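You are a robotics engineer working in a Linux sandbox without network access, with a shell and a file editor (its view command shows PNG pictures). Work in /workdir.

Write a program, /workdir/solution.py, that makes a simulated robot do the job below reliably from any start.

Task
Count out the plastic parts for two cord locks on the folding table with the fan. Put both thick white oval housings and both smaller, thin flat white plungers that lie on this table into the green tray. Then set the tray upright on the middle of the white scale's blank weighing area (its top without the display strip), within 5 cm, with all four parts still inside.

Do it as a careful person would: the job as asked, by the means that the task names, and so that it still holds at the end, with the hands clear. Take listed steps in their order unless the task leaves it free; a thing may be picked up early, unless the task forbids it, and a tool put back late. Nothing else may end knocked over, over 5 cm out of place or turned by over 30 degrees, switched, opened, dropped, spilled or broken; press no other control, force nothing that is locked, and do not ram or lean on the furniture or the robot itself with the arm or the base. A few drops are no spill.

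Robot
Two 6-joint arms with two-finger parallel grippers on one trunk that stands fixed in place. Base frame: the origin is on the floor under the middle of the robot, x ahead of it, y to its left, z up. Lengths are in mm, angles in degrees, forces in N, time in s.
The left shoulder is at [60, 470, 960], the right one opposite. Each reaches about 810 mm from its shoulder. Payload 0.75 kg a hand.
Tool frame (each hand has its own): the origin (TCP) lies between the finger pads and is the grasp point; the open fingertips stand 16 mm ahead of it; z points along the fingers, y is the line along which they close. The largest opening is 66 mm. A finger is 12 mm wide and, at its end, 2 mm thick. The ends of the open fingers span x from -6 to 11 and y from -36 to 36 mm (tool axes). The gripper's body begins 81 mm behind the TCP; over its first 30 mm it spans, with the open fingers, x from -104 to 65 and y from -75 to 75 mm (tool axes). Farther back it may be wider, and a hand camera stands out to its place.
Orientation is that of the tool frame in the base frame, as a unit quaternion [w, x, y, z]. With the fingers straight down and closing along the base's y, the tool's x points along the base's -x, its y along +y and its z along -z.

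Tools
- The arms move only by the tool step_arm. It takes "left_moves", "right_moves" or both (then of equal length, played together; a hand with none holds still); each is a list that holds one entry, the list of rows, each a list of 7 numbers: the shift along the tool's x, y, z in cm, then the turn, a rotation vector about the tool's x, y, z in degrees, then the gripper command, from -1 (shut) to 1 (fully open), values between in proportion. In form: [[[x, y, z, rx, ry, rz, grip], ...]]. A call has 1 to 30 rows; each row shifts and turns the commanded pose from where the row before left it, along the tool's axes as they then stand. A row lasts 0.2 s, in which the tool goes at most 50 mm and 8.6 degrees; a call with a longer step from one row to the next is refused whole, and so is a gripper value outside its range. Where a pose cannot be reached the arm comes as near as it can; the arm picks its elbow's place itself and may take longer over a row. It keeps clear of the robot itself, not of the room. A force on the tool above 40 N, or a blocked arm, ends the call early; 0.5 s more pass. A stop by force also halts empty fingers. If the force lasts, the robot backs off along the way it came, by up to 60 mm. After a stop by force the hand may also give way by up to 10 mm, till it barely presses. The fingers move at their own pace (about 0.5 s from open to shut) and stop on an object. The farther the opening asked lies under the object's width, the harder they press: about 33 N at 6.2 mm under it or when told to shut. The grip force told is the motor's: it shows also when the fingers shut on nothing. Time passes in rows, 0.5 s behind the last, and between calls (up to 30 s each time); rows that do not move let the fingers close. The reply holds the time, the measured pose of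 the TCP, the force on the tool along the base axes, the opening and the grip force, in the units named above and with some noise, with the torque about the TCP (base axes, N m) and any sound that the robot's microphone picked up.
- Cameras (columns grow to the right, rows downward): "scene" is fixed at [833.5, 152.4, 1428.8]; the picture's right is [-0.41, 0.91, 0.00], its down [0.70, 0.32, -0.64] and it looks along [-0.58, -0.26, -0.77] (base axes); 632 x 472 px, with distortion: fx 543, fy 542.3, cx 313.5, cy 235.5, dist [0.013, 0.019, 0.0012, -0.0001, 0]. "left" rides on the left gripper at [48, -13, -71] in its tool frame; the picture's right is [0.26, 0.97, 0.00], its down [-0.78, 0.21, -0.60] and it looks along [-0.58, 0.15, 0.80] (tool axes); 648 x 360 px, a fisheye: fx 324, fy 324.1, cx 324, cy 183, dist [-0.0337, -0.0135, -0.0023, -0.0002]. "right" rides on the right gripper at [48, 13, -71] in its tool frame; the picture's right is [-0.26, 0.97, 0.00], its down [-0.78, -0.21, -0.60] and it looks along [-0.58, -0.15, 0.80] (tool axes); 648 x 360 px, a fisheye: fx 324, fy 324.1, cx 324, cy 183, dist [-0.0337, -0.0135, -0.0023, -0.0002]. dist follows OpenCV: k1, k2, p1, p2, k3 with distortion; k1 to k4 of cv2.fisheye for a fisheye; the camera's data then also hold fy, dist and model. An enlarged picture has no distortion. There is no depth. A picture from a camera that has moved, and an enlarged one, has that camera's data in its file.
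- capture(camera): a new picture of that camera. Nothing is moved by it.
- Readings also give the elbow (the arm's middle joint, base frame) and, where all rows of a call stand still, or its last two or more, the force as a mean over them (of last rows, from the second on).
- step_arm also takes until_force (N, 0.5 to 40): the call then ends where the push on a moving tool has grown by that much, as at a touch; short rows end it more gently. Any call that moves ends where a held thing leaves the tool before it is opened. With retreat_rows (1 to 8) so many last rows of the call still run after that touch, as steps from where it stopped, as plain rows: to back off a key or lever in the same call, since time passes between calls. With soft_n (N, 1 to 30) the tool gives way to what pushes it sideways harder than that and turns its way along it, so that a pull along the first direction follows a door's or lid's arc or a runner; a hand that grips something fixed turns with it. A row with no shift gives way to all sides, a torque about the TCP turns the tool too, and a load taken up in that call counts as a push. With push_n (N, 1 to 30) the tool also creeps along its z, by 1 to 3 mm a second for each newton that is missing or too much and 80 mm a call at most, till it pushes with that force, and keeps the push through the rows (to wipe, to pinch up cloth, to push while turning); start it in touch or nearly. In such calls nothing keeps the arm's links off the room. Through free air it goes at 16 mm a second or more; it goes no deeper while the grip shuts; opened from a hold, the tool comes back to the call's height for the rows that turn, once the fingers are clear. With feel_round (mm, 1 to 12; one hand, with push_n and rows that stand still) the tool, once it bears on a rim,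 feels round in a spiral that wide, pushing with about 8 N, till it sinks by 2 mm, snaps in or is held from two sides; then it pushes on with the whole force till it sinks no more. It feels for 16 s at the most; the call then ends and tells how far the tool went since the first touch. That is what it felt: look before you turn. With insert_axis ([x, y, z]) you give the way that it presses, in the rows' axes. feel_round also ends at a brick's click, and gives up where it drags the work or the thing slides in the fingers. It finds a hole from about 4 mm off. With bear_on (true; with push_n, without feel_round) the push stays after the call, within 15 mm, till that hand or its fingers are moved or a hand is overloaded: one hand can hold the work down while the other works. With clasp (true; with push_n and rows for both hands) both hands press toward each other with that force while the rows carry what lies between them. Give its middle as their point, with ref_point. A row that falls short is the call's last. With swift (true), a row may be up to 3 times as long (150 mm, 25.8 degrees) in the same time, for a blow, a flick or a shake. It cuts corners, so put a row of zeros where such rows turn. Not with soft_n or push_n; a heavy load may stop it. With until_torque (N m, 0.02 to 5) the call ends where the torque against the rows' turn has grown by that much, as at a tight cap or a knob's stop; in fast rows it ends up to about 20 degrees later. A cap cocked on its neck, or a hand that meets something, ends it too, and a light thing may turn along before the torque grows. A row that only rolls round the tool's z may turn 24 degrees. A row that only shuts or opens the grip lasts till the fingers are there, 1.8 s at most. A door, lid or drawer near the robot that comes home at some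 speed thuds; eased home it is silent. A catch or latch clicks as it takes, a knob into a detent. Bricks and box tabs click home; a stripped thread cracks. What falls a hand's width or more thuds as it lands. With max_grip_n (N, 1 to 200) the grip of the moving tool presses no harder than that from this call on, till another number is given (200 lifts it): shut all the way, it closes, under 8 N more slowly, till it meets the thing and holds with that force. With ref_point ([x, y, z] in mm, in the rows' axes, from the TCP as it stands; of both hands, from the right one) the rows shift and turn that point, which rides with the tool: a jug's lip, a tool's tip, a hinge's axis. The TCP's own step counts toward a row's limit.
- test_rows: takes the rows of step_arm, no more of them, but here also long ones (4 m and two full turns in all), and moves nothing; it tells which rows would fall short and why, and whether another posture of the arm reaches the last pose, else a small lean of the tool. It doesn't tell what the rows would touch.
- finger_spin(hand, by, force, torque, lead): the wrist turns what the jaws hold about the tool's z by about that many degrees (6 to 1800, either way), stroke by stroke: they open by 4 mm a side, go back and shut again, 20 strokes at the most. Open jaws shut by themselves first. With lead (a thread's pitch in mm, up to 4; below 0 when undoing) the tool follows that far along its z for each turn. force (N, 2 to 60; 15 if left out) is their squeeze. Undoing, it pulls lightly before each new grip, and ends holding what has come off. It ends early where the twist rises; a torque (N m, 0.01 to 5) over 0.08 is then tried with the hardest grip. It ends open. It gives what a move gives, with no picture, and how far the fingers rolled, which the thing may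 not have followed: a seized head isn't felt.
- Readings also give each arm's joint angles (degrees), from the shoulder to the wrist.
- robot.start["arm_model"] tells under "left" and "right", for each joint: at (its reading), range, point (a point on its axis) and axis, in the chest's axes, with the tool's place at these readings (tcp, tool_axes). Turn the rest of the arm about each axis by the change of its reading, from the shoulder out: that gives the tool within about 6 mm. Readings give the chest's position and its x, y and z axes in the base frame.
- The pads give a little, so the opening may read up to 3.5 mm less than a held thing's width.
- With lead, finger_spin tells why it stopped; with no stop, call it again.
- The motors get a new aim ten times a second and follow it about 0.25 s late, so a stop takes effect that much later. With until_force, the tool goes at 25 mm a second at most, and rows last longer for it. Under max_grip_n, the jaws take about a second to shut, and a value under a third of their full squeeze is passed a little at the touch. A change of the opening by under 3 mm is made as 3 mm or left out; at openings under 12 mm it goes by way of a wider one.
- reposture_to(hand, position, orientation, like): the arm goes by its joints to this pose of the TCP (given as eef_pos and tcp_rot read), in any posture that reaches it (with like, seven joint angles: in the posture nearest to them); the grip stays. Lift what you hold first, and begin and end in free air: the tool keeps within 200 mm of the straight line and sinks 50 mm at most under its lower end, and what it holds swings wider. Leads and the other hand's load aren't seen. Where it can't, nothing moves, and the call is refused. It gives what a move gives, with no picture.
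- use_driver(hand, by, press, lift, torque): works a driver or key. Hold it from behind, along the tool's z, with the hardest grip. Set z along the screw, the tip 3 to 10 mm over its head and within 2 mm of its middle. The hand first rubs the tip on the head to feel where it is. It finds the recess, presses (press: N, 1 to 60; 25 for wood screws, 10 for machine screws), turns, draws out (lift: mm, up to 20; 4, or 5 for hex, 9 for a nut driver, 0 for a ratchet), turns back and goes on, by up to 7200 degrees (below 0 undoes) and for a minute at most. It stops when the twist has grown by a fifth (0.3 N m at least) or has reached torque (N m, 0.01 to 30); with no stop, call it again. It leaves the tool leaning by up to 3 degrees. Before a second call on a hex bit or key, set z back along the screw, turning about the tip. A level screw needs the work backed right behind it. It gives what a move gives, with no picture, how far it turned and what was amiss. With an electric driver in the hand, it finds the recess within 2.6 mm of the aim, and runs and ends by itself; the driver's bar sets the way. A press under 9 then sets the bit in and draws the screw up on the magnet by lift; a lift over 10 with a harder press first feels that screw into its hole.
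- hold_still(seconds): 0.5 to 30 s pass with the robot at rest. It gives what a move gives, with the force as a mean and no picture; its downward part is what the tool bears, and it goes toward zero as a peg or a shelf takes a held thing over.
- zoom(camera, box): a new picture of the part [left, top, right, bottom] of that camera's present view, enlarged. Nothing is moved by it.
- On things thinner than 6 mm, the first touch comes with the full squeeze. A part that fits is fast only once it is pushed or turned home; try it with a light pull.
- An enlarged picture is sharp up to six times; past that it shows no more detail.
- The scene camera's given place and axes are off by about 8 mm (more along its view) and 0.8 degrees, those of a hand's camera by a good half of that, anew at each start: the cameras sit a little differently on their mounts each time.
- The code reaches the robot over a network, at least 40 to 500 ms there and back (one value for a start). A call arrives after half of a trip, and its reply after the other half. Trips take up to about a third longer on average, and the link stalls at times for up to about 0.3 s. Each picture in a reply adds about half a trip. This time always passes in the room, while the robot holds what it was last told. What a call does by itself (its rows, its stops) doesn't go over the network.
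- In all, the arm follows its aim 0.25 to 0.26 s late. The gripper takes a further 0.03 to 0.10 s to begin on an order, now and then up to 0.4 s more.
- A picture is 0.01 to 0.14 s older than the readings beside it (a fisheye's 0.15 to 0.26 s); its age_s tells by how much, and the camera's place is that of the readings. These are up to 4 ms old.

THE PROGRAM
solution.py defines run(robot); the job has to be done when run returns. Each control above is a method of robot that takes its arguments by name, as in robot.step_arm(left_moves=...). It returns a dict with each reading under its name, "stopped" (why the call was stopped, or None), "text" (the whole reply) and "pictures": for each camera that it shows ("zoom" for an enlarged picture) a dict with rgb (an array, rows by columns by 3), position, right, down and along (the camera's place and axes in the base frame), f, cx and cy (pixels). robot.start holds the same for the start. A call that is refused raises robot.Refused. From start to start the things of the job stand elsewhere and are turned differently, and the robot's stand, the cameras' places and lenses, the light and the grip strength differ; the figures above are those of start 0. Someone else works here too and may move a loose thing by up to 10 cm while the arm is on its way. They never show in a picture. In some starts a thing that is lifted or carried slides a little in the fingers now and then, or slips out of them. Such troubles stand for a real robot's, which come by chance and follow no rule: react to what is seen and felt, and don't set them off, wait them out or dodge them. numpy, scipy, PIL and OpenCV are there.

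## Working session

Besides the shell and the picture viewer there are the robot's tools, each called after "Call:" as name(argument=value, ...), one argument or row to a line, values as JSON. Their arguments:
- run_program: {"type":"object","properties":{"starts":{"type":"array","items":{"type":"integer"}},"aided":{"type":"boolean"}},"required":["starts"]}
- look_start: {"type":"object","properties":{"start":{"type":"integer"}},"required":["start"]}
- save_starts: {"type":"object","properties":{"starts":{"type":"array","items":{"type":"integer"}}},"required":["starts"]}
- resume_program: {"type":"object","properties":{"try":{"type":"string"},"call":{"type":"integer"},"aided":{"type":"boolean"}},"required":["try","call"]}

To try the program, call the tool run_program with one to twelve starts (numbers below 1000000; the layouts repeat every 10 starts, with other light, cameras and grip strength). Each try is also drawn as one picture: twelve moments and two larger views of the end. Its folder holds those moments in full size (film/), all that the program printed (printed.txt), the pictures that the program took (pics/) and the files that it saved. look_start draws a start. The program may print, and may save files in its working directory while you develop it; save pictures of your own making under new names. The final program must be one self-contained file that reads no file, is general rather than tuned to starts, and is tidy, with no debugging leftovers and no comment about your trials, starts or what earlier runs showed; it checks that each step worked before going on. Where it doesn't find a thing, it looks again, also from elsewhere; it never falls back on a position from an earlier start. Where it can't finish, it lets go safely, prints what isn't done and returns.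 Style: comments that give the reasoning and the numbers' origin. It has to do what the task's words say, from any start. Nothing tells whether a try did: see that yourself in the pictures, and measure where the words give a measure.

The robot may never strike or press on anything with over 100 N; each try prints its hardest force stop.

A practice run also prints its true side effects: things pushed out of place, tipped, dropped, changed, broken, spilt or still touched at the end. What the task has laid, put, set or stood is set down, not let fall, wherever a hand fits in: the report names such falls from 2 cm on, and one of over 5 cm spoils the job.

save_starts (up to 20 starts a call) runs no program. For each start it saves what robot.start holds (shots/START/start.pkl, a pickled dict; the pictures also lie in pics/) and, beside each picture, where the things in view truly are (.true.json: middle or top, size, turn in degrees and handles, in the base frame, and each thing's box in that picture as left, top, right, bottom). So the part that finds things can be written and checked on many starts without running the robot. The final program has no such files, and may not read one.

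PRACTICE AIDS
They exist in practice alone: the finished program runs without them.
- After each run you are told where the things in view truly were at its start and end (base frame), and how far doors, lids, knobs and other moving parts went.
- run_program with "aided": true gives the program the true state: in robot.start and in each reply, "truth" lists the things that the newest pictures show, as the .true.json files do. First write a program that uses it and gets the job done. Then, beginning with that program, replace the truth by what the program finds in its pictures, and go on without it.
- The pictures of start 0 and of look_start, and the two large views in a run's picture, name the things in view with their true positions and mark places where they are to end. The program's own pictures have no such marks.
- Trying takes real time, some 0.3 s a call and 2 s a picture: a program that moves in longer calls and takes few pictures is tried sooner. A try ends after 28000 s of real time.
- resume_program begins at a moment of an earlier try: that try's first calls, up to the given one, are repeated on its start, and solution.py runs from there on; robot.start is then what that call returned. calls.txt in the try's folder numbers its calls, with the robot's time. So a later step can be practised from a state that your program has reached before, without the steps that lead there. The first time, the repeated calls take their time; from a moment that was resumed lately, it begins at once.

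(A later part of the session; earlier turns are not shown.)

Call:
run_program(
  starts=[300,301,302,303,304,305,306,307,308,309],
  aided=true,
)

```text
start 300: the program ran to its end; ended at 915 s after 558 calls; force stops 0; side effects: none; picture: runs/032_start300/film.png
truly, at the start (base frame, mm): cord lock housing middle [292.0, 39.0, 704.0], turned 64.0 degrees; pass tray top [441.0, -23.0, 704.0], turned -3.0 degrees; cord lock plunger middle [380.0, -124.0, 702.0], turned 107.0 degrees; cord lock housing middle [434.0, -146.0, 704.0], turned -153.0 degrees; cord lock plunger middle [336.0, 1.0, 702.0], turned -138.0 degrees; green parts tray middle [441.0, -23.0, 717.0], turned -3.0 degrees; kitchen scale pan top [488.0, 190.0, 718.0], turned -90.0 degrees; kitchen scale tare button middle [384.0, 135.0, 719.0], slid to -0.0 (shut 0.0, open 2.0); kitchen scale middle [470.0, 190.0, 709.0], turned -90.0 degrees; desk fan vanes middle [696.0, -206.0, 965.0], turned to -0.0 degrees (shut 0.0, open 180.0); beaker of tea middle [400.0, -450.0, 753.0], turned -90.0 degrees; spray bottle trigger middle [406.0, -564.0, 925.0], turned to -0.0 degrees (shut 0.0, open 20.0); desk fan middle [689.0, -165.0, 899.0], turned 10.0 degrees; desk fan speed dial middle [701.0, -234.0, 747.0], turned to 0.0 degrees (shut 0.0, open 120.0); folding table middle [549.0, -201.0, 350.0], turned -84.0 degrees
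truly, at the end (base frame, mm): cord lock housing middle [441.0, 149.0, 730.0], turned -4.0 degrees; pass tray top [493.0, 188.0, 722.0], turned -4.0 degrees; cord lock plunger middle [484.0, 149.0, 724.0], turned -179.0 degrees; cord lock housing middle [479.0, 167.0, 726.0], turned -76.0 degrees; cord lock plunger middle [521.0, 150.0, 724.0], turned 175.0 degrees; green parts tray middle [493.0, 188.0, 735.0], turned -4.0 degrees; kitchen scale pan top [488.0, 190.0, 718.0], turned -90.0 degrees; beaker of tea middle [400.0, -450.0, 753.0], turned -90.0 degrees; kitchen scale tare button middle [384.0, 135.0, 719.0], slid to -0.0 (shut 0.0, open 2.0); kitchen scale middle [470.0, 190.0, 709.0], turned -90.0 degrees; spray bottle middle [410.0, -600.0, 835.0], turned -84.0 degrees; desk fan vanes middle [696.0, -206.0, 965.0], turned to 0.0 degrees (shut 0.0, open 180.0); folding table middle [549.0, -201.0, 350.0], turned -84.0 degrees
truly, parts that move: kitchen scale tare button slides from 0 (shut) to 2 (open) mm: -0 at the start, -0 to -0 on the way, -0 at the end; desk fan vanes turns from 0 (shut) to 180 (open) degrees: -0 at the start, -0 to -0 on the way, 0 at the end; spray bottle trigger turns from 0 (shut) to 20 (open) degrees: -0 at the start, -0 to -0 on the way, -0 at the end; desk fan speed dial turns from 0 (shut) to 120 (open) degrees: 0 at the start, 0 to 0 on the way, 0 at the end
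test: tray let go at 0.55
Setback: the fingers are shut on nothing
Setback: the tray is not where it was
Done: the tray stands on the scale with the four parts in it.
calls 558 pics 251 sim 915 real 1326 cpu 136

start 301: the program ran to its end; ended at 870 s after 569 calls; force stops 0; side effects: scale tare was pressed out of turn; picture: runs/032_start301/film.png
truly, at the start (base frame, mm): cord lock housing middle [269.0, 103.0, 704.0], turned -44.0 degrees; pass tray top [401.0, -37.0, 704.0], turned -2.0 degrees; cord lock plunger middle [354.0, -261.0, 702.0], turned 69.0 degrees; cord lock housing middle [366.0, -358.0, 704.0], turned 97.0 degrees; cord lock plunger middle [329.0, -210.0, 702.0], turned 76.0 degrees; green parts tray middle [401.0, -37.0, 717.0], turned -2.0 degrees; kitchen scale pan top [488.0, 140.0, 718.0], turned -90.0 degrees; beaker of tea middle [400.0, -500.0, 753.0], turned -90.0 degrees; kitchen scale tare button middle [384.0, 85.0, 719.0], slid to -0.0 (shut 0.0, open 2.0); desk fan vanes middle [696.0, -256.0, 965.0], turned to -0.0 degrees (shut 0.0, open 180.0); kitchen scale middle [470.0, 140.0, 709.0], turned -90.0 degrees; spray bottle trigger middle [406.0, -614.0, 925.0], turned to -0.0 degrees (shut 0.0, open 20.0); desk fan middle [689.0, -215.0, 899.0], turned 10.0 degrees; folding table middle [550.0, -251.0, 350.0], turned -84.0 degrees; desk fan speed dial middle [701.0, -284.0, 747.0], turned to 0.0 degrees (shut 0.0, open 120.0); spray bottle middle [410.0, -650.0, 835.0], turned -84.0 degrees
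truly, at the end (base frame, mm): cord lock housing middle [430.0, 75.0, 726.0], turned -26.0 degrees; pass tray top [455.0, 73.0, 722.0], turned -11.0 degrees; cord lock plunger middle [456.0, 87.0, 724.0], turned 167.0 degrees; cord lock housing middle [488.0, 80.0, 726.0], turned -156.0 degrees; cord lock plunger middle [450.0, 51.0, 724.0], turned 175.0 degrees; green parts tray middle [455.0, 73.0, 735.0], turned -11.0 degrees; kitchen scale pan top [488.0, 140.0, 718.0], turned -90.0 degrees; beaker of tea middle [400.0, -500.0, 753.0], turned -90.0 degrees; kitchen scale tare button middle [383.0, 85.0, 719.0], slid to -0.0 (shut 0.0, open 2.0); spray bottle trigger middle [406.0, -614.0, 925.0], turned to -0.0 degrees (shut 0.0, open 20.0); kitchen scale middle [470.0, 140.0, 709.0], turned -90.0 degrees; spray bottle middle [410.0, -650.0, 835.0], turned -84.0 degrees; desk fan vanes middle [696.0, -256.0, 965.0], turned to 0.0 degrees (shut 0.0, open 180.0); folding table middle [550.0, -251.0, 350.0], turned -84.0 degrees
truly, parts that move: kitchen scale tare button slides from 0 (shut) to 2 (open) mm: -0 at the start, -0 to 2 on the way, -0 at the end; desk fan vanes turns from 0 (shut) to 180 (open) degrees: -0 at the start, -0 to -0 on the way, 0 at the end; spray bottle trigger turns from 0 (shut) to 20 (open) degrees: -0 at the start, -0 to -0 on the way, -0 at the end; desk fan speed dial turns from 0 (shut) to 120 (open) degrees: 0 at the start, 0 to 0 on the way, 0 at the end
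test: tray let go at 0.55
Setback: test: tray gone
Setback: the tray is not where it was
Setback: the tray or the scale is not to be seen
Setback: the tray or the scale is not to be seen
Setback: the tray or the scale is not to be seen
Setback: the tray or the scale is not to be seen
Setback: the tray or the scale is not to be seen
Setback: the tray or the scale is not to be seen
Setback: the tray or the scale is not to be seen
Setback: the tray or the scale is not to be seen
Setback: the tray or the scale is not to be seen
Setback: the tray or the scale is not to be seen
Setback: the tray or the scale is not to be seen
Setback: the tray or the scale is not to be seen
Setback: the tray or the scale is not to be seen
Setback: the tray or the scale is not to be seen
Not done: the tray is not on the middle of the scale's weighing area.
calls 569 pics 240 sim 870 real 1288 cpu 252

start 302: the program ran to its end; ended at 484 s after 448 calls; force stops 0; side effects: none; picture: runs/032_start302/film.png
truly, at the start (base frame, mm): cord lock housing middle [276.0, -88.0, 704.0], turned -84.0 degrees; pass tray top [463.0, -114.0, 704.0], turned -85.0 degrees; cord lock plunger middle [378.0, -62.0, 702.0], turned 173.0 degrees; cord lock housing middle [344.0, -206.0, 704.0], turned -66.0 degrees; cord lock plunger middle [357.0, -161.0, 702.0], turned 165.0 degrees; green parts tray middle [463.0, -114.0, 717.0], turned -85.0 degrees; kitchen scale pan top [488.0, 140.0, 718.0], turned -90.0 degrees; desk fan vanes middle [696.0, -256.0, 965.0], turned to -0.0 degrees (shut 0.0, open 180.0); kitchen scale tare button middle [384.0, 85.0, 719.0], slid to -0.0 (shut 0.0, open 2.0); desk fan middle [689.0, -215.0, 899.0], turned 10.0 degrees; beaker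 of tea middle [400.0, -500.0, 753.0], turned -90.0 degrees; spray bottle trigger middle [406.0, -614.0, 925.0], turned to -0.0 degrees (shut 0.0, open 20.0); kitchen scale middle [470.0, 140.0, 709.0], turned -90.0 degrees; desk fan speed dial middle [701.0, -284.0, 747.0], turned to 0.0 degrees (shut 0.0, open 120.0); folding table middle [549.0, -251.0, 350.0], turned -84.0 degrees; spray bottle middle [410.0, -650.0, 835.0], turned -84.0 degrees
truly, at the end (base frame, mm): cord lock housing middle [501.0, 170.0, 726.0], turned -32.0 degrees; pass tray top [493.0, 145.0, 722.0], turned -90.0 degrees; cord lock plunger middle [471.0, 117.0, 724.0], turned 156.0 degrees; cord lock housing middle [476.0, 168.0, 726.0], turned -166.0 degrees; cord lock plunger middle [500.0, 147.0, 724.0], turned 124.0 degrees; green parts tray middle [493.0, 145.0, 735.0], turned -90.0 degrees; kitchen scale pan top [488.0, 140.0, 718.0], turned -90.0 degrees; beaker of tea middle [400.0, -500.0, 753.0], turned -90.0 degrees; kitchen scale tare button middle [384.0, 85.0, 719.0], slid to -0.0 (shut 0.0, open 2.0); spray bottle trigger middle [406.0, -614.0, 925.0], turned to -0.0 degrees (shut 0.0, open 20.0); kitchen scale middle [470.0, 140.0, 709.0], turned -90.0 degrees; spray bottle middle [410.0, -650.0, 835.0], turned -84.0 degrees; desk fan vanes middle [696.0, -256.0, 965.0], turned to 0.0 degrees (shut 0.0, open 180.0); folding table middle [549.0, -251.0, 350.0], turned -84.0 degrees
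truly, parts that move: desk fan vanes turns from 0 (shut) to 180 (open) degrees: -0 at the start, -0 to -0 on the way, 0 at the end; kitchen scale tare button slides from 0 (shut) to 2 (open) mm: -0 at the start, -0 to -0 on the way, -0 at the end; spray bottle trigger turns from 0 (shut) to 20 (open) degrees: -0 at the start, -0 to -0 on the way, -0 at the end; desk fan speed dial turns from 0 (shut) to 120 (open) degrees: 0 at the start, 0 to 0 on the way, 0 at the end
test: tray let go at 0.55
Setback: the fingers are shut on nothing
Done: the tray stands on the scale with the four parts in it.
calls 448 pics 147 sim 484 real 814 cpu 94

start 303: the program ran to its end; ended at 474 s after 359 calls; force stops 0; side effects: none; picture: runs/032_start303/film.png
truly, at the start (base frame, mm): cord lock housing middle [325.0, 29.0, 704.0], turned -1.0 degrees; pass tray top [442.0, 2.0, 704.0], turned 179.0 degrees; cord lock plunger middle [387.0, -212.0, 702.0], turned 133.0 degrees; cord lock housing middle [383.0, -131.0, 704.0], turned 106.0 degrees; cord lock plunger middle [325.0, 12.0, 702.0], turned -179.0 degrees; green parts tray middle [442.0, 2.0, 717.0], turned 179.0 degrees; kitchen scale pan top [488.0, 190.0, 718.0], turned -90.0 degrees; kitchen scale tare button middle [384.0, 135.0, 719.0], slid to -0.0 (shut 0.0, open 2.0); kitchen scale middle [470.0, 190.0, 709.0], turned -90.0 degrees; desk fan vanes middle [696.0, -206.0, 965.0], turned to -0.0 degrees (shut 0.0, open 180.0); beaker of tea middle [400.0, -450.0, 753.0], turned -90.0 degrees; desk fan middle [689.0, -165.0, 899.0], turned 10.0 degrees; spray bottle trigger middle [406.0, -564.0, 925.0], turned to -0.0 degrees (shut 0.0, open 20.0); desk fan speed dial middle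 [701.0, -234.0, 747.0], turned to 0.0 degrees (shut 0.0, open 120.0); folding table middle [549.0, -201.0, 350.0], turned -84.0 degrees
truly, at the end (base frame, mm): cord lock housing middle [516.0, 154.0, 726.0], turned 43.0 degrees; pass tray top [487.0, 177.0, 722.0], turned 173.0 degrees; cord lock plunger middle [456.0, 162.0, 724.0], turned -147.0 degrees; cord lock housing middle [485.0, 190.0, 726.0], turned 43.0 degrees; cord lock plunger middle [463.0, 196.0, 724.0], turned 102.0 degrees; green parts tray middle [487.0, 177.0, 735.0], turned 173.0 degrees; kitchen scale pan top [488.0, 190.0, 718.0], turned -90.0 degrees; beaker of tea middle [400.0, -450.0, 753.0], turned -90.0 degrees; kitchen scale tare button middle [384.0, 135.0, 719.0], slid to -0.0 (shut 0.0, open 2.0); kitchen scale middle [470.0, 190.0, 709.0], turned -90.0 degrees; desk fan vanes middle [696.0, -206.0, 965.0], turned to 0.0 degrees (shut 0.0, open 180.0); folding table middle [549.0, -201.0, 350.0], turned -84.0 degrees
truly, parts that move: kitchen scale tare button slides from 0 (shut) to 2 (open) mm: -0 at the start, -0 to -0 on the way, -0 at the end; desk fan vanes turns from 0 (shut) to 180 (open) degrees: -0 at the start, -0 to -0 on the way, 0 at the end; spray bottle trigger turns from 0 (shut) to 20 (open) degrees: -0 at the start, -0 to -0 on the way, -0 at the end; desk fan speed dial turns from 0 (shut) to 120 (open) degrees: 0 at the start, 0 to 0 on the way, 0 at the end
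test: tray let go at 0.75
Setback: the fingers are shut on nothing
Done: the tray stands on the scale with the four parts in it.
calls 359 pics 114 sim 474 real 735 cpu 78

start 304: the program ran to its end; ended at 500 s after 380 calls; force stops 0; side effects: none; picture: runs/032_start304/film.png
truly, at the start (base frame, mm): cord lock housing middle [266.0, 125.0, 704.0], turned 155.0 degrees; pass tray top [407.0, -51.0, 704.0], turned 84.0 degrees; cord lock plunger middle [383.0, -186.0, 702.0], turned 166.0 degrees; cord lock housing middle [312.0, -162.0, 704.0], turned -1.0 degrees; cord lock plunger middle [308.0, -49.0, 702.0], turned -58.0 degrees; green parts tray middle [407.0, -51.0, 717.0], turned 84.0 degrees; kitchen scale pan top [438.0, 140.0, 718.0], turned -90.0 degrees; kitchen scale tare button middle [334.0, 85.0, 719.0], slid to -0.0 (shut 0.0, open 2.0); kitchen scale middle [420.0, 140.0, 709.0], turned -90.0 degrees; desk fan vanes middle [646.0, -256.0, 965.0], turned to -0.0 degrees (shut 0.0, open 180.0); desk fan middle [639.0, -215.0, 899.0], turned 10.0 degrees; folding table middle [499.0, -251.0, 350.0], turned -84.0 degrees; beaker of tea middle [350.0, -500.0, 753.0], turned -90.0 degrees; desk fan speed dial middle [651.0, -284.0, 747.0], turned to 0.0 degrees (shut 0.0, open 120.0); spray bottle trigger middle [356.0, -614.0, 925.0], turned to -0.0 degrees (shut 0.0, open 20.0)
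truly, at the end (base frame, mm): cord lock housing middle [459.0, 131.0, 726.0], turned 121.0 degrees; pass tray top [446.0, 136.0, 722.0], turned 78.0 degrees; cord lock plunger middle [449.0, 167.0, 724.0], turned 171.0 degrees; cord lock housing middle [440.0, 110.0, 726.0], turned 75.0 degrees; cord lock plunger middle [427.0, 139.0, 724.0], turned -47.0 degrees; green parts tray middle [446.0, 136.0, 735.0], turned 78.0 degrees; kitchen scale pan top [438.0, 140.0, 718.0], turned -90.0 degrees; beaker of tea middle [350.0, -500.0, 753.0], turned -90.0 degrees; kitchen scale tare button middle [334.0, 85.0, 719.0], slid to -0.0 (shut 0.0, open 2.0); kitchen scale middle [420.0, 140.0, 709.0], turned -90.0 degrees; desk fan vanes middle [646.0, -256.0, 965.0], turned to 0.0 degrees (shut 0.0, open 180.0); desk fan middle [639.0, -215.0, 899.0], turned 10.0 degrees; folding table middle [499.0, -251.0, 350.0], turned -84.0 degrees; desk fan speed dial middle [651.0, -284.0, 747.0], turned to 0.0 degrees (shut 0.0, open 120.0)
truly, parts that move: kitchen scale tare button slides from 0 (shut) to 2 (open) mm: -0 at the start, -0 to -0 on the way, -0 at the end; desk fan vanes turns from 0 (shut) to 180 (open) degrees: -0 at the start, -0 to -0 on the way, 0 at the end; desk fan speed dial turns from 0 (shut) to 120 (open) degrees: 0 at the start, 0 to 0 on the way, 0 at the end; spray bottle trigger turns from 0 (shut) to 20 (open) degrees: -0 at the start, -0 to -0 on the way, -0 at the end
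test: tray let go at 0.55
Setback: the fingers are shut on nothing
Done: the tray stands on the scale with the four parts in it.
calls 380 pics 124 sim 500 real 804 cpu 88

start 305: the program ran to its end; ended at 916 s after 547 calls; force stops 0; side effects: none; picture: runs/032_start305/film.png
truly, at the start (base frame, mm): cord lock housing middle [301.0, 93.0, 704.0], turned 81.0 degrees; pass tray top [464.0, -31.0, 704.0], turned 86.0 degrees; cord lock plunger middle [358.0, -184.0, 702.0], turned -86.0 degrees; cord lock housing middle [453.0, -153.0, 704.0], turned -128.0 degrees; cord lock plunger middle [387.0, -53.0, 702.0], turned 59.0 degrees; green parts tray middle [464.0, -31.0, 717.0], turned 86.0 degrees; kitchen scale pan top [488.0, 190.0, 718.0], turned -90.0 degrees; kitchen scale tare button middle [384.0, 135.0, 719.0], slid to -0.0 (shut 0.0, open 2.0); kitchen scale middle [470.0, 190.0, 709.0], turned -90.0 degrees; desk fan vanes middle [696.0, -206.0, 965.0], turned to -0.0 degrees (shut 0.0, open 180.0); beaker of tea middle [400.0, -450.0, 753.0], turned -90.0 degrees; spray bottle trigger middle [406.0, -564.0, 925.0], turned to -0.0 degrees (shut 0.0, open 20.0); desk fan middle [689.0, -165.0, 899.0], turned 10.0 degrees; desk fan speed dial middle [701.0, -234.0, 747.0], turned to 0.0 degrees (shut 0.0, open 120.0); folding table middle [549.0, -201.0, 350.0], turned -84.0 degrees
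truly, at the end (base frame, mm): cord lock housing middle [439.0, 126.0, 726.0], turned -178.0 degrees; pass tray top [463.0, 179.0, 722.0], turned 86.0 degrees; cord lock plunger middle [472.0, 123.0, 724.0], turned -14.0 degrees; cord lock housing middle [495.0, 130.0, 726.0], turned -136.0 degrees; cord lock plunger middle [482.0, 187.0, 724.0], turned 112.0 degrees; green parts tray middle [463.0, 179.0, 735.0], turned 86.0 degrees; kitchen scale pan top [488.0, 190.0, 718.0], turned -90.0 degrees; beaker of tea middle [400.0, -450.0, 753.0], turned -90.0 degrees; kitchen scale tare button middle [384.0, 135.0, 719.0], slid to -0.0 (shut 0.0, open 2.0); kitchen scale middle [470.0, 190.0, 709.0], turned -90.0 degrees; desk fan vanes middle [696.0, -206.0, 965.0], turned to 0.0 degrees (shut 0.0, open 180.0); folding table middle [549.0, -201.0, 350.0], turned -84.0 degrees
truly, parts that move: kitchen scale tare button slides from 0 (shut) to 2 (open) mm: -0 at the start, -0 to -0 on the way, -0 at the end; desk fan vanes turns from 0 (shut) to 180 (open) degrees: -0 at the start, -0 to -0 on the way, 0 at the end; spray bottle trigger turns from 0 (shut) to 20 (open) degrees: -0 at the start, -0 to -0 on the way, -0 at the end; desk fan speed dial turns from 0 (shut) to 120 (open) degrees: 0 at the start, 0 to 0 on the way, 0 at the end
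test: tray let go at 0.55
Setback: test: tray gone
Setback: the scale is not where it was
Setback: the scale is not where it was
Setback: the scale is not where it was
Setback: the scale is not where it was
Setback: the scale is not where it was
Setback: the scale is not where it was
Setback: the scale is not where it was
Setback: the scale is not where it was
Done: the tray stands on the scale with the four parts in it.
calls 547 pics 204 sim 916 real 1295 cpu 199

start 306: the program ran to its end; ended at 565 s after 432 calls; force stops 0; side effects: none; picture: runs/032_start306/film.png
truly, at the start (base frame, mm): cord lock housing middle [391.0, 27.0, 704.0], turned 169.0 degrees; pass tray top [500.0, -29.0, 704.0], turned -105.0 degrees; cord lock plunger middle [434.0, -169.0, 702.0], turned -17.0 degrees; cord lock housing middle [392.0, -279.0, 704.0], turned 36.0 degrees; cord lock plunger middle [383.0, -59.0, 702.0], turned 16.0 degrees; green parts tray middle [500.0, -29.0, 717.0], turned -105.0 degrees; kitchen scale pan top [538.0, 190.0, 718.0], turned -90.0 degrees; kitchen scale tare button middle [434.0, 135.0, 719.0], slid to -0.0 (shut 0.0, open 2.0); beaker of tea middle [450.0, -450.0, 753.0], turned -90.0 degrees; kitchen scale middle [520.0, 190.0, 709.0], turned -90.0 degrees; spray bottle trigger middle [456.0, -564.0, 925.0], turned to -0.0 degrees (shut 0.0, open 20.0); desk fan vanes middle [746.0, -206.0, 965.0], turned to -0.0 degrees (shut 0.0, open 180.0); spray bottle middle [460.0, -600.0, 835.0], turned -84.0 degrees; folding table middle [599.0, -201.0, 350.0], turned -84.0 degrees; desk fan middle [739.0, -165.0, 899.0], turned 10.0 degrees; desk fan speed dial middle [751.0, -234.0, 747.0], turned to 0.0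 degrees (shut 0.0, open 120.0)
truly, at the end (base frame, mm): cord lock housing middle [527.0, 191.0, 726.0], turned 77.0 degrees; pass tray top [537.0, 189.0, 722.0], turned -105.0 degrees; cord lock plunger middle [534.0, 164.0, 724.0], turned -20.0 degrees; cord lock housing middle [558.0, 182.0, 726.0], turned 46.0 degrees; cord lock plunger middle [565.0, 208.0, 724.0], turned 41.0 degrees; green parts tray middle [537.0, 189.0, 735.0], turned -105.0 degrees; kitchen scale pan top [538.0, 190.0, 718.0], turned -90.0 degrees; beaker of tea middle [450.0, -450.0, 753.0], turned -90.0 degrees; kitchen scale tare button middle [434.0, 135.0, 719.0], slid to -0.0 (shut 0.0, open 2.0); kitchen scale middle [520.0, 190.0, 709.0], turned -90.0 degrees
truly, parts that move: kitchen scale tare button slides from 0 (shut) to 2 (open) mm: -0 at the start, -0 to -0 on the way, -0 at the end; spray bottle trigger turns from 0 (shut) to 20 (open) degrees: -0 at the start, -0 to -0 on the way, -0 at the end; desk fan vanes turns from 0 (shut) to 180 (open) degrees: -0 at the start, -0 to -0 on the way, 0 at the end; desk fan speed dial turns from 0 (shut) to 120 (open) degrees: 0 at the start, 0 to 0 on the way, 0 at the end
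Setback: stopped in row 3 (right hand): the held thing left the tool; the commanded pose is now the measured one
test: tray let go at 0.75
Setback: the fingers are shut on nothing
Done: the tray stands on the scale with the four parts in it.
calls 432 pics 153 sim 565 real 872 cpu 90

start 307: the program ran to its end; ended at 495 s after 447 calls; force stops 0; side effects: none; picture: runs/032_start307/film.png
truly, at the start (base frame, mm): cord lock housing middle [279.0, -48.0, 704.0], turned 19.0 degrees; pass tray top [376.0, -74.0, 704.0], turned 95.0 degrees; cord lock plunger middle [326.0, -209.0, 702.0], turned 127.0 degrees; cord lock housing middle [432.0, -238.0, 704.0], turned -79.0 degrees; cord lock plunger middle [329.0, 30.0, 702.0], turned -83.0 degrees; green parts tray middle [376.0, -74.0, 717.0], turned 95.0 degrees; kitchen scale pan top [438.0, 190.0, 718.0], turned -90.0 degrees; kitchen scale tare button middle [334.0, 135.0, 719.0], slid to -0.0 (shut 0.0, open 2.0); kitchen scale middle [420.0, 190.0, 709.0], turned -90.0 degrees; desk fan vanes middle [646.0, -206.0, 965.0], turned to -0.0 degrees (shut 0.0, open 180.0); desk fan middle [639.0, -165.0, 899.0], turned 10.0 degrees; beaker of tea middle [350.0, -450.0, 753.0], turned -90.0 degrees; folding table middle [499.0, -201.0, 350.0], turned -84.0 degrees; desk fan speed dial middle [651.0, -234.0, 747.0], turned to 0.0 degrees (shut 0.0, open 120.0); spray bottle middle [360.0, -600.0, 835.0], turned -84.0 degrees; dish cloth middle [621.0, -491.0, 701.0], its own corners [[455.0, -344.0, 701.0], [474.0, -646.0, 702.0], [777.0, -633.0, 701.0], [759.0, -331.0, 703.0]], 100% lying open
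truly, at the end (base frame, mm): cord lock housing middle [441.0, 167.0, 726.0], turned 84.0 degrees; pass tray top [433.0, 195.0, 722.0], turned 94.0 degrees; cord lock plunger middle [435.0, 220.0, 724.0], turned 175.0 degrees; cord lock housing middle [426.0, 189.0, 726.0], turned -153.0 degrees; cord lock plunger middle [452.0, 194.0, 724.0], turned -56.0 degrees; green parts tray middle [433.0, 195.0, 735.0], turned 94.0 degrees; kitchen scale pan top [438.0, 190.0, 718.0], turned -90.0 degrees; beaker of tea middle [350.0, -450.0, 753.0], turned -90.0 degrees; kitchen scale tare button middle [334.0, 135.0, 719.0], slid to -0.0 (shut 0.0, open 2.0); kitchen scale middle [420.0, 190.0, 709.0], turned -90.0 degrees; desk fan vanes middle [646.0, -206.0, 965.0], turned to 0.0 degrees (shut 0.0, open 180.0); desk fan middle [639.0, -165.0, 899.0], turned 10.0 degrees; folding table middle [499.0, -201.0, 350.0], turned -84.0 degrees; desk fan speed dial middle [651.0, -234.0, 747.0], turned to 0.0 degrees (shut 0.0, open 120.0)
truly, parts that move: kitchen scale tare button slides from 0 (shut) to 2 (open) mm: -0 at the start, -0 to -0 on the way, -0 at the end; desk fan vanes turns from 0 (shut) to 180 (open) degrees: -0 at the start, -0 to -0 on the way, 0 at the end; desk fan speed dial turns from 0 (shut) to 120 (open) degrees: 0 at the start, 0 to 0 on the way, 0 at the end; spray bottle trigger turns from 0 (shut) to 20 (open) degrees: -0 at the start, -0 to -0 on the way, -0 at the end
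Setback: stopped in row 3 (right hand): the held thing left the tool; the commanded pose is now the measured one
test: tray let go at 0.75
Setback: the fingers are shut on nothing
Done: the tray stands on the scale with the four parts in it.
calls 447 pics 159 sim 495 real 846 cpu 92

start 308: the program ran to its end; ended at 631 s after 566 calls; force stops 0; side effects: none; picture: runs/032_start308/film.png
truly, at the start (base frame, mm): cord lock housing middle [437.0, 114.0, 704.0], turned -158.0 degrees; pass tray top [478.0, -2.0, 704.0], turned -90.0 degrees; cord lock plunger middle [404.0, -185.0, 702.0], turned 65.0 degrees; cord lock housing middle [476.0, -195.0, 704.0], turned 137.0 degrees; cord lock plunger middle [368.0, -30.0, 702.0], turned -102.0 degrees; green parts tray middle [478.0, -2.0, 717.0], turned -90.0 degrees; kitchen scale pan top [538.0, 240.0, 718.0], turned -90.0 degrees; kitchen scale tare button middle [434.0, 185.0, 719.0], slid to -0.0 (shut 0.0, open 2.0); kitchen scale middle [520.0, 240.0, 709.0], turned -90.0 degrees; beaker of tea middle [450.0, -400.0, 753.0], turned -90.0 degrees; desk fan vanes middle [746.0, -156.0, 965.0], turned to -0.0 degrees (shut 0.0, open 180.0); spray bottle trigger middle [456.0, -514.0, 925.0], turned to -0.0 degrees (shut 0.0, open 20.0); desk fan middle [739.0, -115.0, 899.0], turned 10.0 degrees; folding table middle [600.0, -151.0, 350.0], turned -84.0 degrees; desk fan speed dial middle [751.0, -184.0, 747.0], turned to 0.0 degrees (shut 0.0, open 120.0); spray bottle middle [460.0, -550.0, 835.0], turned -84.0 degrees
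truly, at the end (base frame, mm): cord lock housing middle [543.0, 230.0, 726.0], turned 175.0 degrees; pass tray top [545.0, 235.0, 722.0], turned -91.0 degrees; cord lock plunger middle [541.0, 264.0, 724.0], turned -159.0 degrees; cord lock housing middle [553.0, 198.0, 726.0], turned 136.0 degrees; cord lock plunger middle [525.0, 208.0, 724.0], turned -14.0 degrees; green parts tray middle [545.0, 235.0, 735.0], turned -91.0 degrees; kitchen scale pan top [536.0, 240.0, 718.0], turned -90.0 degrees; beaker of tea middle [450.0, -400.0, 753.0], turned -90.0 degrees; kitchen scale tare button middle [432.0, 185.0, 719.0], slid to -0.0 (shut 0.0, open 2.0); kitchen scale middle [518.0, 240.0, 709.0], turned -90.0 degrees; spray bottle middle [460.0, -550.0, 835.0], turned -84.0 degrees
truly, parts that move: kitchen scale tare button slides from 0 (shut) to 2 (open) mm: -0 at the start, -0 to -0 on the way, -0 at the end; desk fan vanes turns from 0 (shut) to 180 (open) degrees: -0 at the start, -0 to -0 on the way, 0 at the end; spray bottle trigger turns from 0 (shut) to 20 (open) degrees: -0 at the start, -0 to -0 on the way, -0 at the end; desk fan speed dial turns from 0 (shut) to 120 (open) degrees: 0 at the start, 0 to 0 on the way, 0 at the end
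test: tray let go at 0.35
Setback: the fingers are shut on nothing
Done: the tray stands on the scale with the four parts in it.
calls 566 pics 172 sim 631 real 1002 cpu 107

start 309: the program ran to its end; ended at 648 s after 473 calls; force stops 0; side effects: none; picture: runs/032_start309/film.png
truly, at the start (base frame, mm): cord lock housing middle [292.0, 128.0, 704.0], turned 44.0 degrees; pass tray top [432.0, 34.0, 704.0], turned 69.0 degrees; cord lock plunger middle [387.0, -109.0, 702.0], turned 104.0 degrees; cord lock housing middle [509.0, -177.0, 704.0], turned -32.0 degrees; cord lock plunger middle [393.0, 161.0, 702.0], turned -42.0 degrees; green parts tray middle [432.0, 34.0, 717.0], turned 69.0 degrees; kitchen scale pan top [488.0, 290.0, 718.0], turned -90.0 degrees; kitchen scale tare button middle [384.0, 235.0, 719.0], slid to -0.0 (shut 0.0, open 2.0); kitchen scale middle [470.0, 290.0, 709.0], turned -90.0 degrees; beaker of tea middle [400.0, -350.0, 753.0], turned -90.0 degrees; desk fan vanes middle [696.0, -106.0, 965.0], turned to -0.0 degrees (shut 0.0, open 180.0); spray bottle trigger middle [406.0, -464.0, 925.0], turned to -0.0 degrees (shut 0.0, open 20.0); desk fan middle [689.0, -65.0, 899.0], turned 10.0 degrees; folding table middle [550.0, -101.0, 350.0], turned -84.0 degrees; desk fan speed dial middle [701.0, -134.0, 747.0], turned to 0.0 degrees (shut 0.0, open 120.0); spray bottle middle [410.0, -500.0, 835.0], turned -84.0 degrees
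truly, at the end (base frame, mm): cord lock housing middle [473.0, 289.0, 726.0], turned -14.0 degrees; pass tray top [489.0, 279.0, 722.0], turned 62.0 degrees; cord lock plunger middle [455.0, 261.0, 724.0], turned 150.0 degrees; cord lock housing middle [479.0, 256.0, 726.0], turned 122.0 degrees; cord lock plunger middle [507.0, 296.0, 724.0], turned -12.0 degrees; green parts tray middle [489.0, 279.0, 735.0], turned 62.0 degrees; kitchen scale pan top [488.0, 290.0, 718.0], turned -90.0 degrees; beaker of tea middle [400.0, -350.0, 753.0], turned -90.0 degrees; kitchen scale tare button middle [384.0, 235.0, 719.0], slid to -0.0 (shut 0.0, open 2.0); spray bottle middle [410.0, -500.0, 835.0], turned -84.0 degrees; kitchen scale middle [470.0, 290.0, 709.0], turned -90.0 degrees
truly, parts that move: kitchen scale tare button slides from 0 (shut) to 2 (open) mm: -0 at the start, -0 to -0 on the way, -0 at the end; desk fan vanes turns from 0 (shut) to 180 (open) degrees: -0 at the start, -0 to -0 on the way, 0 at the end; spray bottle trigger turns from 0 (shut) to 20 (open) degrees: -0 at the start, -0 to -0 on the way, -0 at the end; desk fan speed dial turns from 0 (shut) to 120 (open) degrees: 0 at the start, 0 to 0 on the way, 0 at the end
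Setback: stopped in row 3 (right hand): the held thing left the tool; the commanded pose is now the measured one
Setback: the fingers are shut on nothing
test: tray let go at 0.1
Setback: the fingers are shut on nothing
Done: the tray stands on the scale with the four parts in it.
calls 473 pics 175 sim 648 real 978 cpu 124
```

```bash
cd /workdir/runs; for s in 301 305 300; do echo "=== $s"; n=$(grep -n "TEST lets" 032_start$s/log.txt | cut -d: -f1); sed -n "$n,\$p" 032_start$s/log.txt | grep -v "   move\|cheapest\|find_mount" | cut -c1-150 | head -62; done
```

```text
=== 301
!! TEST lets the tray go at 0.55
   TRUTH moved green parts tray [454.0, 70.0, 755.0] -> [455.0, 70.0, 737.0] -11.0 tilt 1 foot 718.0
   grip left 30 -> 30.4 P([385.3  73.2 754.4] h-105 t12)
   TRUTH moved green parts tray [455.0, 70.0, 737.0] -> [458.0, 69.0, 737.0] -11.0 tilt 1 foot 718.0
   grip left 0 -> 2.3 P([385.5  73.3 755.1] h-105 t12)
!! SETBACK test: tray gone
>> next_step  call 379 t=429
   touch left [755.1, 755.0, 754.7, 752.2, 752.1, 752.1, 751.0, 750.6, 749.6, 748.5, 746.6, 745.5, 744.2, 742.5, 740.6, 738.8, 735.9, 734.3, 731.8, 72
   TRUTH moved green parts tray [455.0, 67.0, 736.0] -> [461.0, 68.0, 735.0] -11.0 tilt 0 foot 718.0
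   grip left 22 -> 21.4 P([383.5  72.6 721.9] h-105 t14)
   TRUTH moved green parts tray [461.0, 68.0, 735.0] -> [455.0, 73.0, 735.0] -11.0 tilt 0 foot 718.0
>> look_into_tray  call 412 t=460
>> inspect  tray(386,-32 y-15 b0 s0.68 err[ -69 -105]) 260 call 412 t=460
>> find_again  pic142 tray(386,-32 y-15 b0 s0.68 err[ -69 -105]) call 415 t=468
   find_outline pic142 -> tray(508,97 y-108 b0 s0.13 err[53 24])
!! SETBACK the tray is not where it was
>> next_step  call 415 t=468
>> survey  call 415 t=468
   find_outline pic143 -> tray(474,34 y-16 b0 s0.33 err[ 20 -39])
   find_outline pic144 -> tray(512,104 y75 b0 s0.35 err[57 32])
   find_outline pic145 -> tray(518,-0 y75 b0 s0.36 err[ 63 -74])
   find_outline pic146 -> tray(466,38 y74 b0 s0.33 err[ 10 -34])
   find_outline pic147 -> tray(534,144 y74 b0 s0.27 err[80 70])
   find_outline pic148 -> tray(550,156 y72 b0 s0.26 err[94 82])
   find_outline pic149 -> tray(466,73 y-12 b0 s0.40 err[10  0])
   find_outline pic143 -> scale(478,138 y-3 b0 s0.51 err[ 8 -2])
   face_scale pic143 -> None
   find_outline pic144 -> scale(526,152 y82 b0 s0.35 err[56 12])
   face_scale pic144 -> None
   find_outline pic145 -> scale(718,-282 y-36 b0 s0.19 err[ 248 -422])
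   face_scale pic145 -> None
   find_outline pic146 -> scale(478,128 y-3 b0 s0.49 err[  8 -12])
   face_scale pic146 -> None
   find_outline pic147 -> scale(668,-464 y0 b0 s0.41 err[ 198 -604])
   face_scale pic147 -> None
   find_outline pic148 -> scale(700,-503 y-93 b0 s0.43 err[ 230 -643])
   face_scale pic148 -> None
   find_outline pic149 -> scale(470,160 y0 b0 s0.69 err[ 0 20])
   face_scale pic149 -> None
!! SETBACK the tray or the scale is not to be seen
>> next_step  call 426 t=488
>> survey  call 426 t=488
   find_outline pic150 -> tray(466,38 y74 b0 s0.33 err[ 10 -34])
   find_outline pic151 -> tray(552,156 y74 b0 s0.33 err[98 82])
   find_outline pic152 -> tray(521,-2 y76 b0 s0.34 err[ 66 -75])
   find_outline pic153 -> tray(524,10 y74 b0 s0.26 err[ 69 -63])
   find_outline pic154 -> tray(534,144 y74 b0 s0.25 err[80 70])
   find_outline pic155 -> tray(551,154 y74 b0 s0.34 err[96 81])
   find_outline pic156 -> tray(466,73 y-12 b0 s0.40 err[10  0])
   find_outline pic150 -> scale(476,128 y-3 b0 s0.48 err[  6 -12])
   face_scale pic150 -> None
   find_outline pic151 -> scale(700,-504 y-93 b0 s0.43 err[ 230 -644])
   face_scale pic151 -> None
   find_outline pic152 -> scale(716,-282 y-38 b0 s0.19 err[ 246 -422])
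   face_scale pic152 -> None
   find_outline pic153 -> scale(476,130 y-3 b0 s0.49 err[  6 -10])
   face_scale pic153 -> None
   find_outline pic154 -> scale(666,-462 y0 b0 s0.41 err[ 196 -602])
   face_scale pic154 -> None
   find_outline pic155 -> scale(676,-479 y-2 b0 s0.41 err[ 206 -619])
   face_scale pic155 -> None
   find_outline pic156 -> scale(470,160 y0 b0 s0.69 err[ 0 20])
=== 305
!! TEST lets the tray go at 0.55
   TRUTH moved green parts tray [469.0, 76.0, 759.0] -> [470.0, 72.0, 729.0] 86.0 tilt 11 foot 699.0
   grip left 30 -> 29.5 P([467.1 142.4 756.1] h0 t17)
   TRUTH moved green parts tray [470.0, 72.0, 729.0] -> [469.0, 75.0, 739.0] 84.0 tilt 3 foot 718.0
   grip left 0 -> 2.4 P([466.7 142.8 756.8] h0 t17)
!! SETBACK test: tray gone
>> next_step  call 339 t=456
   touch left [756.8, 757.1, 757.0, 754.4, 751.4, 750.3, 749.5, 749.4, 749.2, 748.4, 747.7, 746.4, 745.5, 744.7, 744.2, 743.1, 741.7, 739.7, 737.6, 73
   TRUTH moved green parts tray [473.0, 77.0, 737.0] -> [471.0, 70.0, 735.0] 85.0 tilt 1 foot 715.0
   grip left 22 -> 21.1 P([467.2 143.2 723. ] h0 t20)
   TRUTH moved green parts tray [471.0, 70.0, 735.0] -> [468.0, 79.0, 730.0] 88.0 tilt 12 foot 699.0
>> look_into_tray  call 373 t=492
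>> inspect  tray(459,-39 y88 b0 s0.40 err[ -12 -116]) 260 call 373 t=492
   TRUTH moved green parts tray [471.0, 77.0, 730.0] -> [471.0, 74.0, 729.0] 90.0 tilt 11 foot 699.0
>> find_again  pic125 tray(459,-39 y88 b0 s0.40 err[ -12 -112]) call 376 t=500
   find_outline pic125 -> tray(486,82 y83 b0 s0.29 err[15  9])
>> find_again  pic126 tray(486,82 y83 b0 s0.29 err[15  9]) call 379 t=510
   find_outline pic126 -> tray(473,91 y88 b0 s0.42 err[ 2 18])
>> find_again  pic126 scale(465,183 y2 b0 s0.43 err[-5 -7]) call 379 t=510
   find_outline pic126 -> scale(455,162 y-2 b0 s0.16 err[-15 -28])
!! SETBACK the scale is not where it was
>> next_step  call 379 t=510
>> survey  call 379 t=510
   find_outline pic127 -> tray(472,91 y87 b0 s0.45 err[ 0 18])
   find_outline pic128 -> tray(488,109 y88 b0 s0.31 err[17 36])
   find_outline pic129 -> tray(478,60 y81 b0 s0.36 err[  6 -14])
   find_outline pic130 -> tray(488,60 y80 b0 s0.38 err[ 17 -14])
   find_outline pic131 -> tray(500,115 y81 b0 s0.27 err[29 42])
   find_outline pic132 -> tray(491,118 y94 b0 s0.29 err[20 45])
   find_outline pic133 -> tray(480,102 y81 b0 s0.41 err[10 28])
   find_outline pic127 -> scale(461,150 y-15 b0 s0.11 err[ -9 -40])
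   face_scale pic127 -> scale(461,150 y-15 b0 s0.11 err[ -9 -40])
   find_outline pic128 -> scale(719,-185 y15 b0 s0.29 err[ 249 -375])
   face_scale pic128 -> None
   find_outline pic129 -> scale(680,-144 y-45 b0 s0.25 err[ 210 -334])
   face_scale pic129 -> None
   find_outline pic130 -> scale(462,194 y3 b0 s0.54 err[-8  4])
   face_scale pic130 -> scale(462,194 y3 b0 s0.54 err[-8  4])
   find_outline pic131 -> scale(798,-546 y3 b0 s0.43 err[ 328 -736])
   face_scale pic131 -> None
   find_outline pic132 -> scale(748,-154 y86 b0 s0.30 err[ 278 -344])
   face_scale pic132 -> None
   find_outline pic133 -> scale(455,190 y0 b0 s0.47 err[-15   0])
   face_scale pic133 -> scale(455,190 y0 b0 s0.47 err[-15   0])
   find_outline pic127 -> fan(688,-161 y0 b0 s0.10 err[-2  4])
   find_outline pic128 -> fan(718,-156 y0 b0 s0.26 err[28  8])
   find_outline pic129 -> fan(690,-149 y0 b0 s0.29 err[ 2 16])
   find_outline pic130 -> fan(698,-154 y0 b0 s0.41 err[ 9 12])
   find_outline pic131 -> fan(722,-126 y0 b0 s0.23 err[33 38])
   find_outline pic132 -> fan(720,-150 y0 b0 s0.31 err[32 14])
   find_outline pic133 -> fan(671,-180 y0 b0 s0.21 err[-18 -16])
   find_posts -> [(400, -440), (400, -420), (420, -460), (420, -440), (420, -420), (440, -500), (440, -480), (440, -460), (440, -440), (440, -420), (4
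>> look_into_tray  call 390 t=532
>> inspect  tray(472,91 y87 b11 s0.45 err[ 0 18]) 340 call 390 t=532
>> find_again  pic134 tray(472,91 y87 b11 s0.45 err[ 0 18]) call 393 t=550
   find_outline pic134 -> tray(460,68 y88 b11 s0.71 err[-12  -4])
>> find_again  pic135 tray(460,68 y88 b11 s0.71 err[-12  -4]) call 395 t=554
   find_outline pic135 -> tray(461,70 y90 b11 s0.67 err[-10  -3])
>> find_again  pic135 scale(462,194 y3 b0 s0.54 err[-8  4]) call 395 t=554
   find_outline pic135 -> scale(455,186 y3 b0 s0.28 err[-15  -4])
   find_outline pic135 -> tray(461,68 y92 b6 s0.66 err[-10  -4])
   fit_outline pic135 -> ('tray(463,44 y91 b6 s0.90 err[ -8 -29])', array([-7.1, -0.1]), -12.4)
=== 300
!! TEST lets the tray go at 0.55
   TRUTH moved green parts tray [488.0, 84.0, 761.0] -> [487.0, 72.0, 728.0] 0.0 tilt 13 foot 699.0
   grip left 30 -> 29.7 P([426.5  96.8 757.2] h-101 t24)
!! SETBACK the fingers are shut on nothing
>> next_step  call 338 t=508
>> look_into_tray  call 339 t=510
>> inspect  tray(480,-48 y-7 b0 s0.62 err[  -7 -118]) 260 call 339 t=510
>> find_again  pic127 tray(480,-48 y-7 b0 s0.62 err[  -7 -118]) call 342 t=518
   find_outline pic127 -> tray(504,80 y-13 b0 s0.23 err[17 10])
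!! SETBACK the tray is not where it was
>> next_step  call 342 t=518
>> survey  call 342 t=518
   find_outline pic128 -> tray(488,54 y-2 b0 s0.33 err[  1 -16])
   find_outline pic129 -> tray(522,94 y78 b0 s0.37 err[36 24])
   find_outline pic130 -> tray(468,70 y-2 b0 s0.32 err[-18   0])
   find_outline pic131 -> tray(494,52 y-8 b0 s0.32 err[  7 -18])
   find_outline pic132 -> tray(545,110 y75 b0 s0.28 err[58 40])
   find_outline pic133 -> tray(509,102 y2 b0 s0.37 err[22 32])
   find_outline pic134 -> tray(488,72 y0 b0 s0.69 err[1 2])
   find_outline pic128 -> scale(461,184 y0 b0 s0.71 err[-9 -6])
   face_scale pic128 -> scale(461,184 y0 b0 s0.71 err[-9 -6])
   find_outline pic129 -> scale(701,-416 y2 b0 s0.35 err[ 231 -606])
   face_scale pic129 -> None
   find_outline pic130 -> scale(452,190 y0 b0 s0.43 err[-18   0])
   face_scale pic130 -> None
   find_outline pic131 -> scale(461,186 y0 b0 s0.75 err[-9 -4])
   face_scale pic131 -> scale(461,186 y0 b0 s0.75 err[-9 -4])
   find_outline pic132 -> scale(728,-554 y2 b0 s0.41 err[ 258 -744])
   face_scale pic132 -> None
   find_outline pic133 -> scale(737,-455 y-84 b0 s0.41 err[ 267 -645])
   face_scale pic133 -> None
   find_outline pic134 -> scale(474,194 y0 b0 s0.69 err[4 4])
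   face_scale pic134 -> scale(474,194 y0 b0 s0.69 err[4 4])
   find_outline pic128 -> fan(676,-180 y0 b0 s0.45 err[-14 -16])
   find_outline pic129 -> fan(696,-168 y0 b0 s0.34 err[ 8 -4])
   find_outline pic130 -> fan(658,-154 y0 b0 s0.42 err[-32  12])
   find_outline pic131 -> fan(672,-178 y0 b0 s0.45 err[-16 -12])
   find_outline pic132 -> fan(752,-544 y0 b0 s0.14 err[  63 -378])
   find_outline pic133 -> fan(700,-172 y0 b0 s0.34 err[10 -6])
   find_outline pic134 -> fan(642,-248 y0 b0 s0.19 err[-46 -83])
   find_posts -> [(380, -440), (380, -420), (400, -460), (400, -440), (400, -420), (420, -500), (420, -480), (420, -460), (420, -440), (460, -500), (4
>> look_into_tray  call 353 t=543
>> inspect  tray(488,72 y0 b7 s0.69 err[1 2]) 340 call 353 t=543
>> find_again  pic135 tray(488,72 y0 b7 s0.69 err[1 2]) call 356 t=562
   find_outline pic135 -> tray(476,64 y-2 b7 s0.75 err[-11  -6])
>> find_again  pic135 scale(461,186 y0 b0 s0.75 err[-9 -4]) call 356 t=562
   find_outline pic135 -> scale(461,184 y-2 b0 s0.44 err[-9 -6])
   find_outline pic135 -> tray(476,62 y-2 b4 s0.73 err[-11  -8])
   fit_outline pic135 -> ('tray(477,40 y-1 b4 s0.76 err[-10 -30])', array([-6.9,  0.5]), -9.5)
   fit_outline pic135 -> ('None', array([0., 0.]), 0.0)
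>> find_again  pic135 scale(461,184 y-2 b0 s0.44 err[-9 -6]) call 356 t=562
   find_outline pic135 -> scale(476,120 y-82 b0 s0.35 err[  6 -70])
   find_parts pic136 -> [plunger(508,34 y345 b7 s0.93 err[27  1]) housing(468,21 y94 b7 s0.87 err[-13 -12]!TYPE)]
>> search  call 357 t=562
   find_parts pic138 -> []
   find_parts pic139 -> []
   find_parts pic140 -> []
   find_parts pic141 -> []
   find_parts pic143 -> []
   find_parts pic144 -> []
   find_parts pic145 -> []
   find_parts pic147 -> []
```

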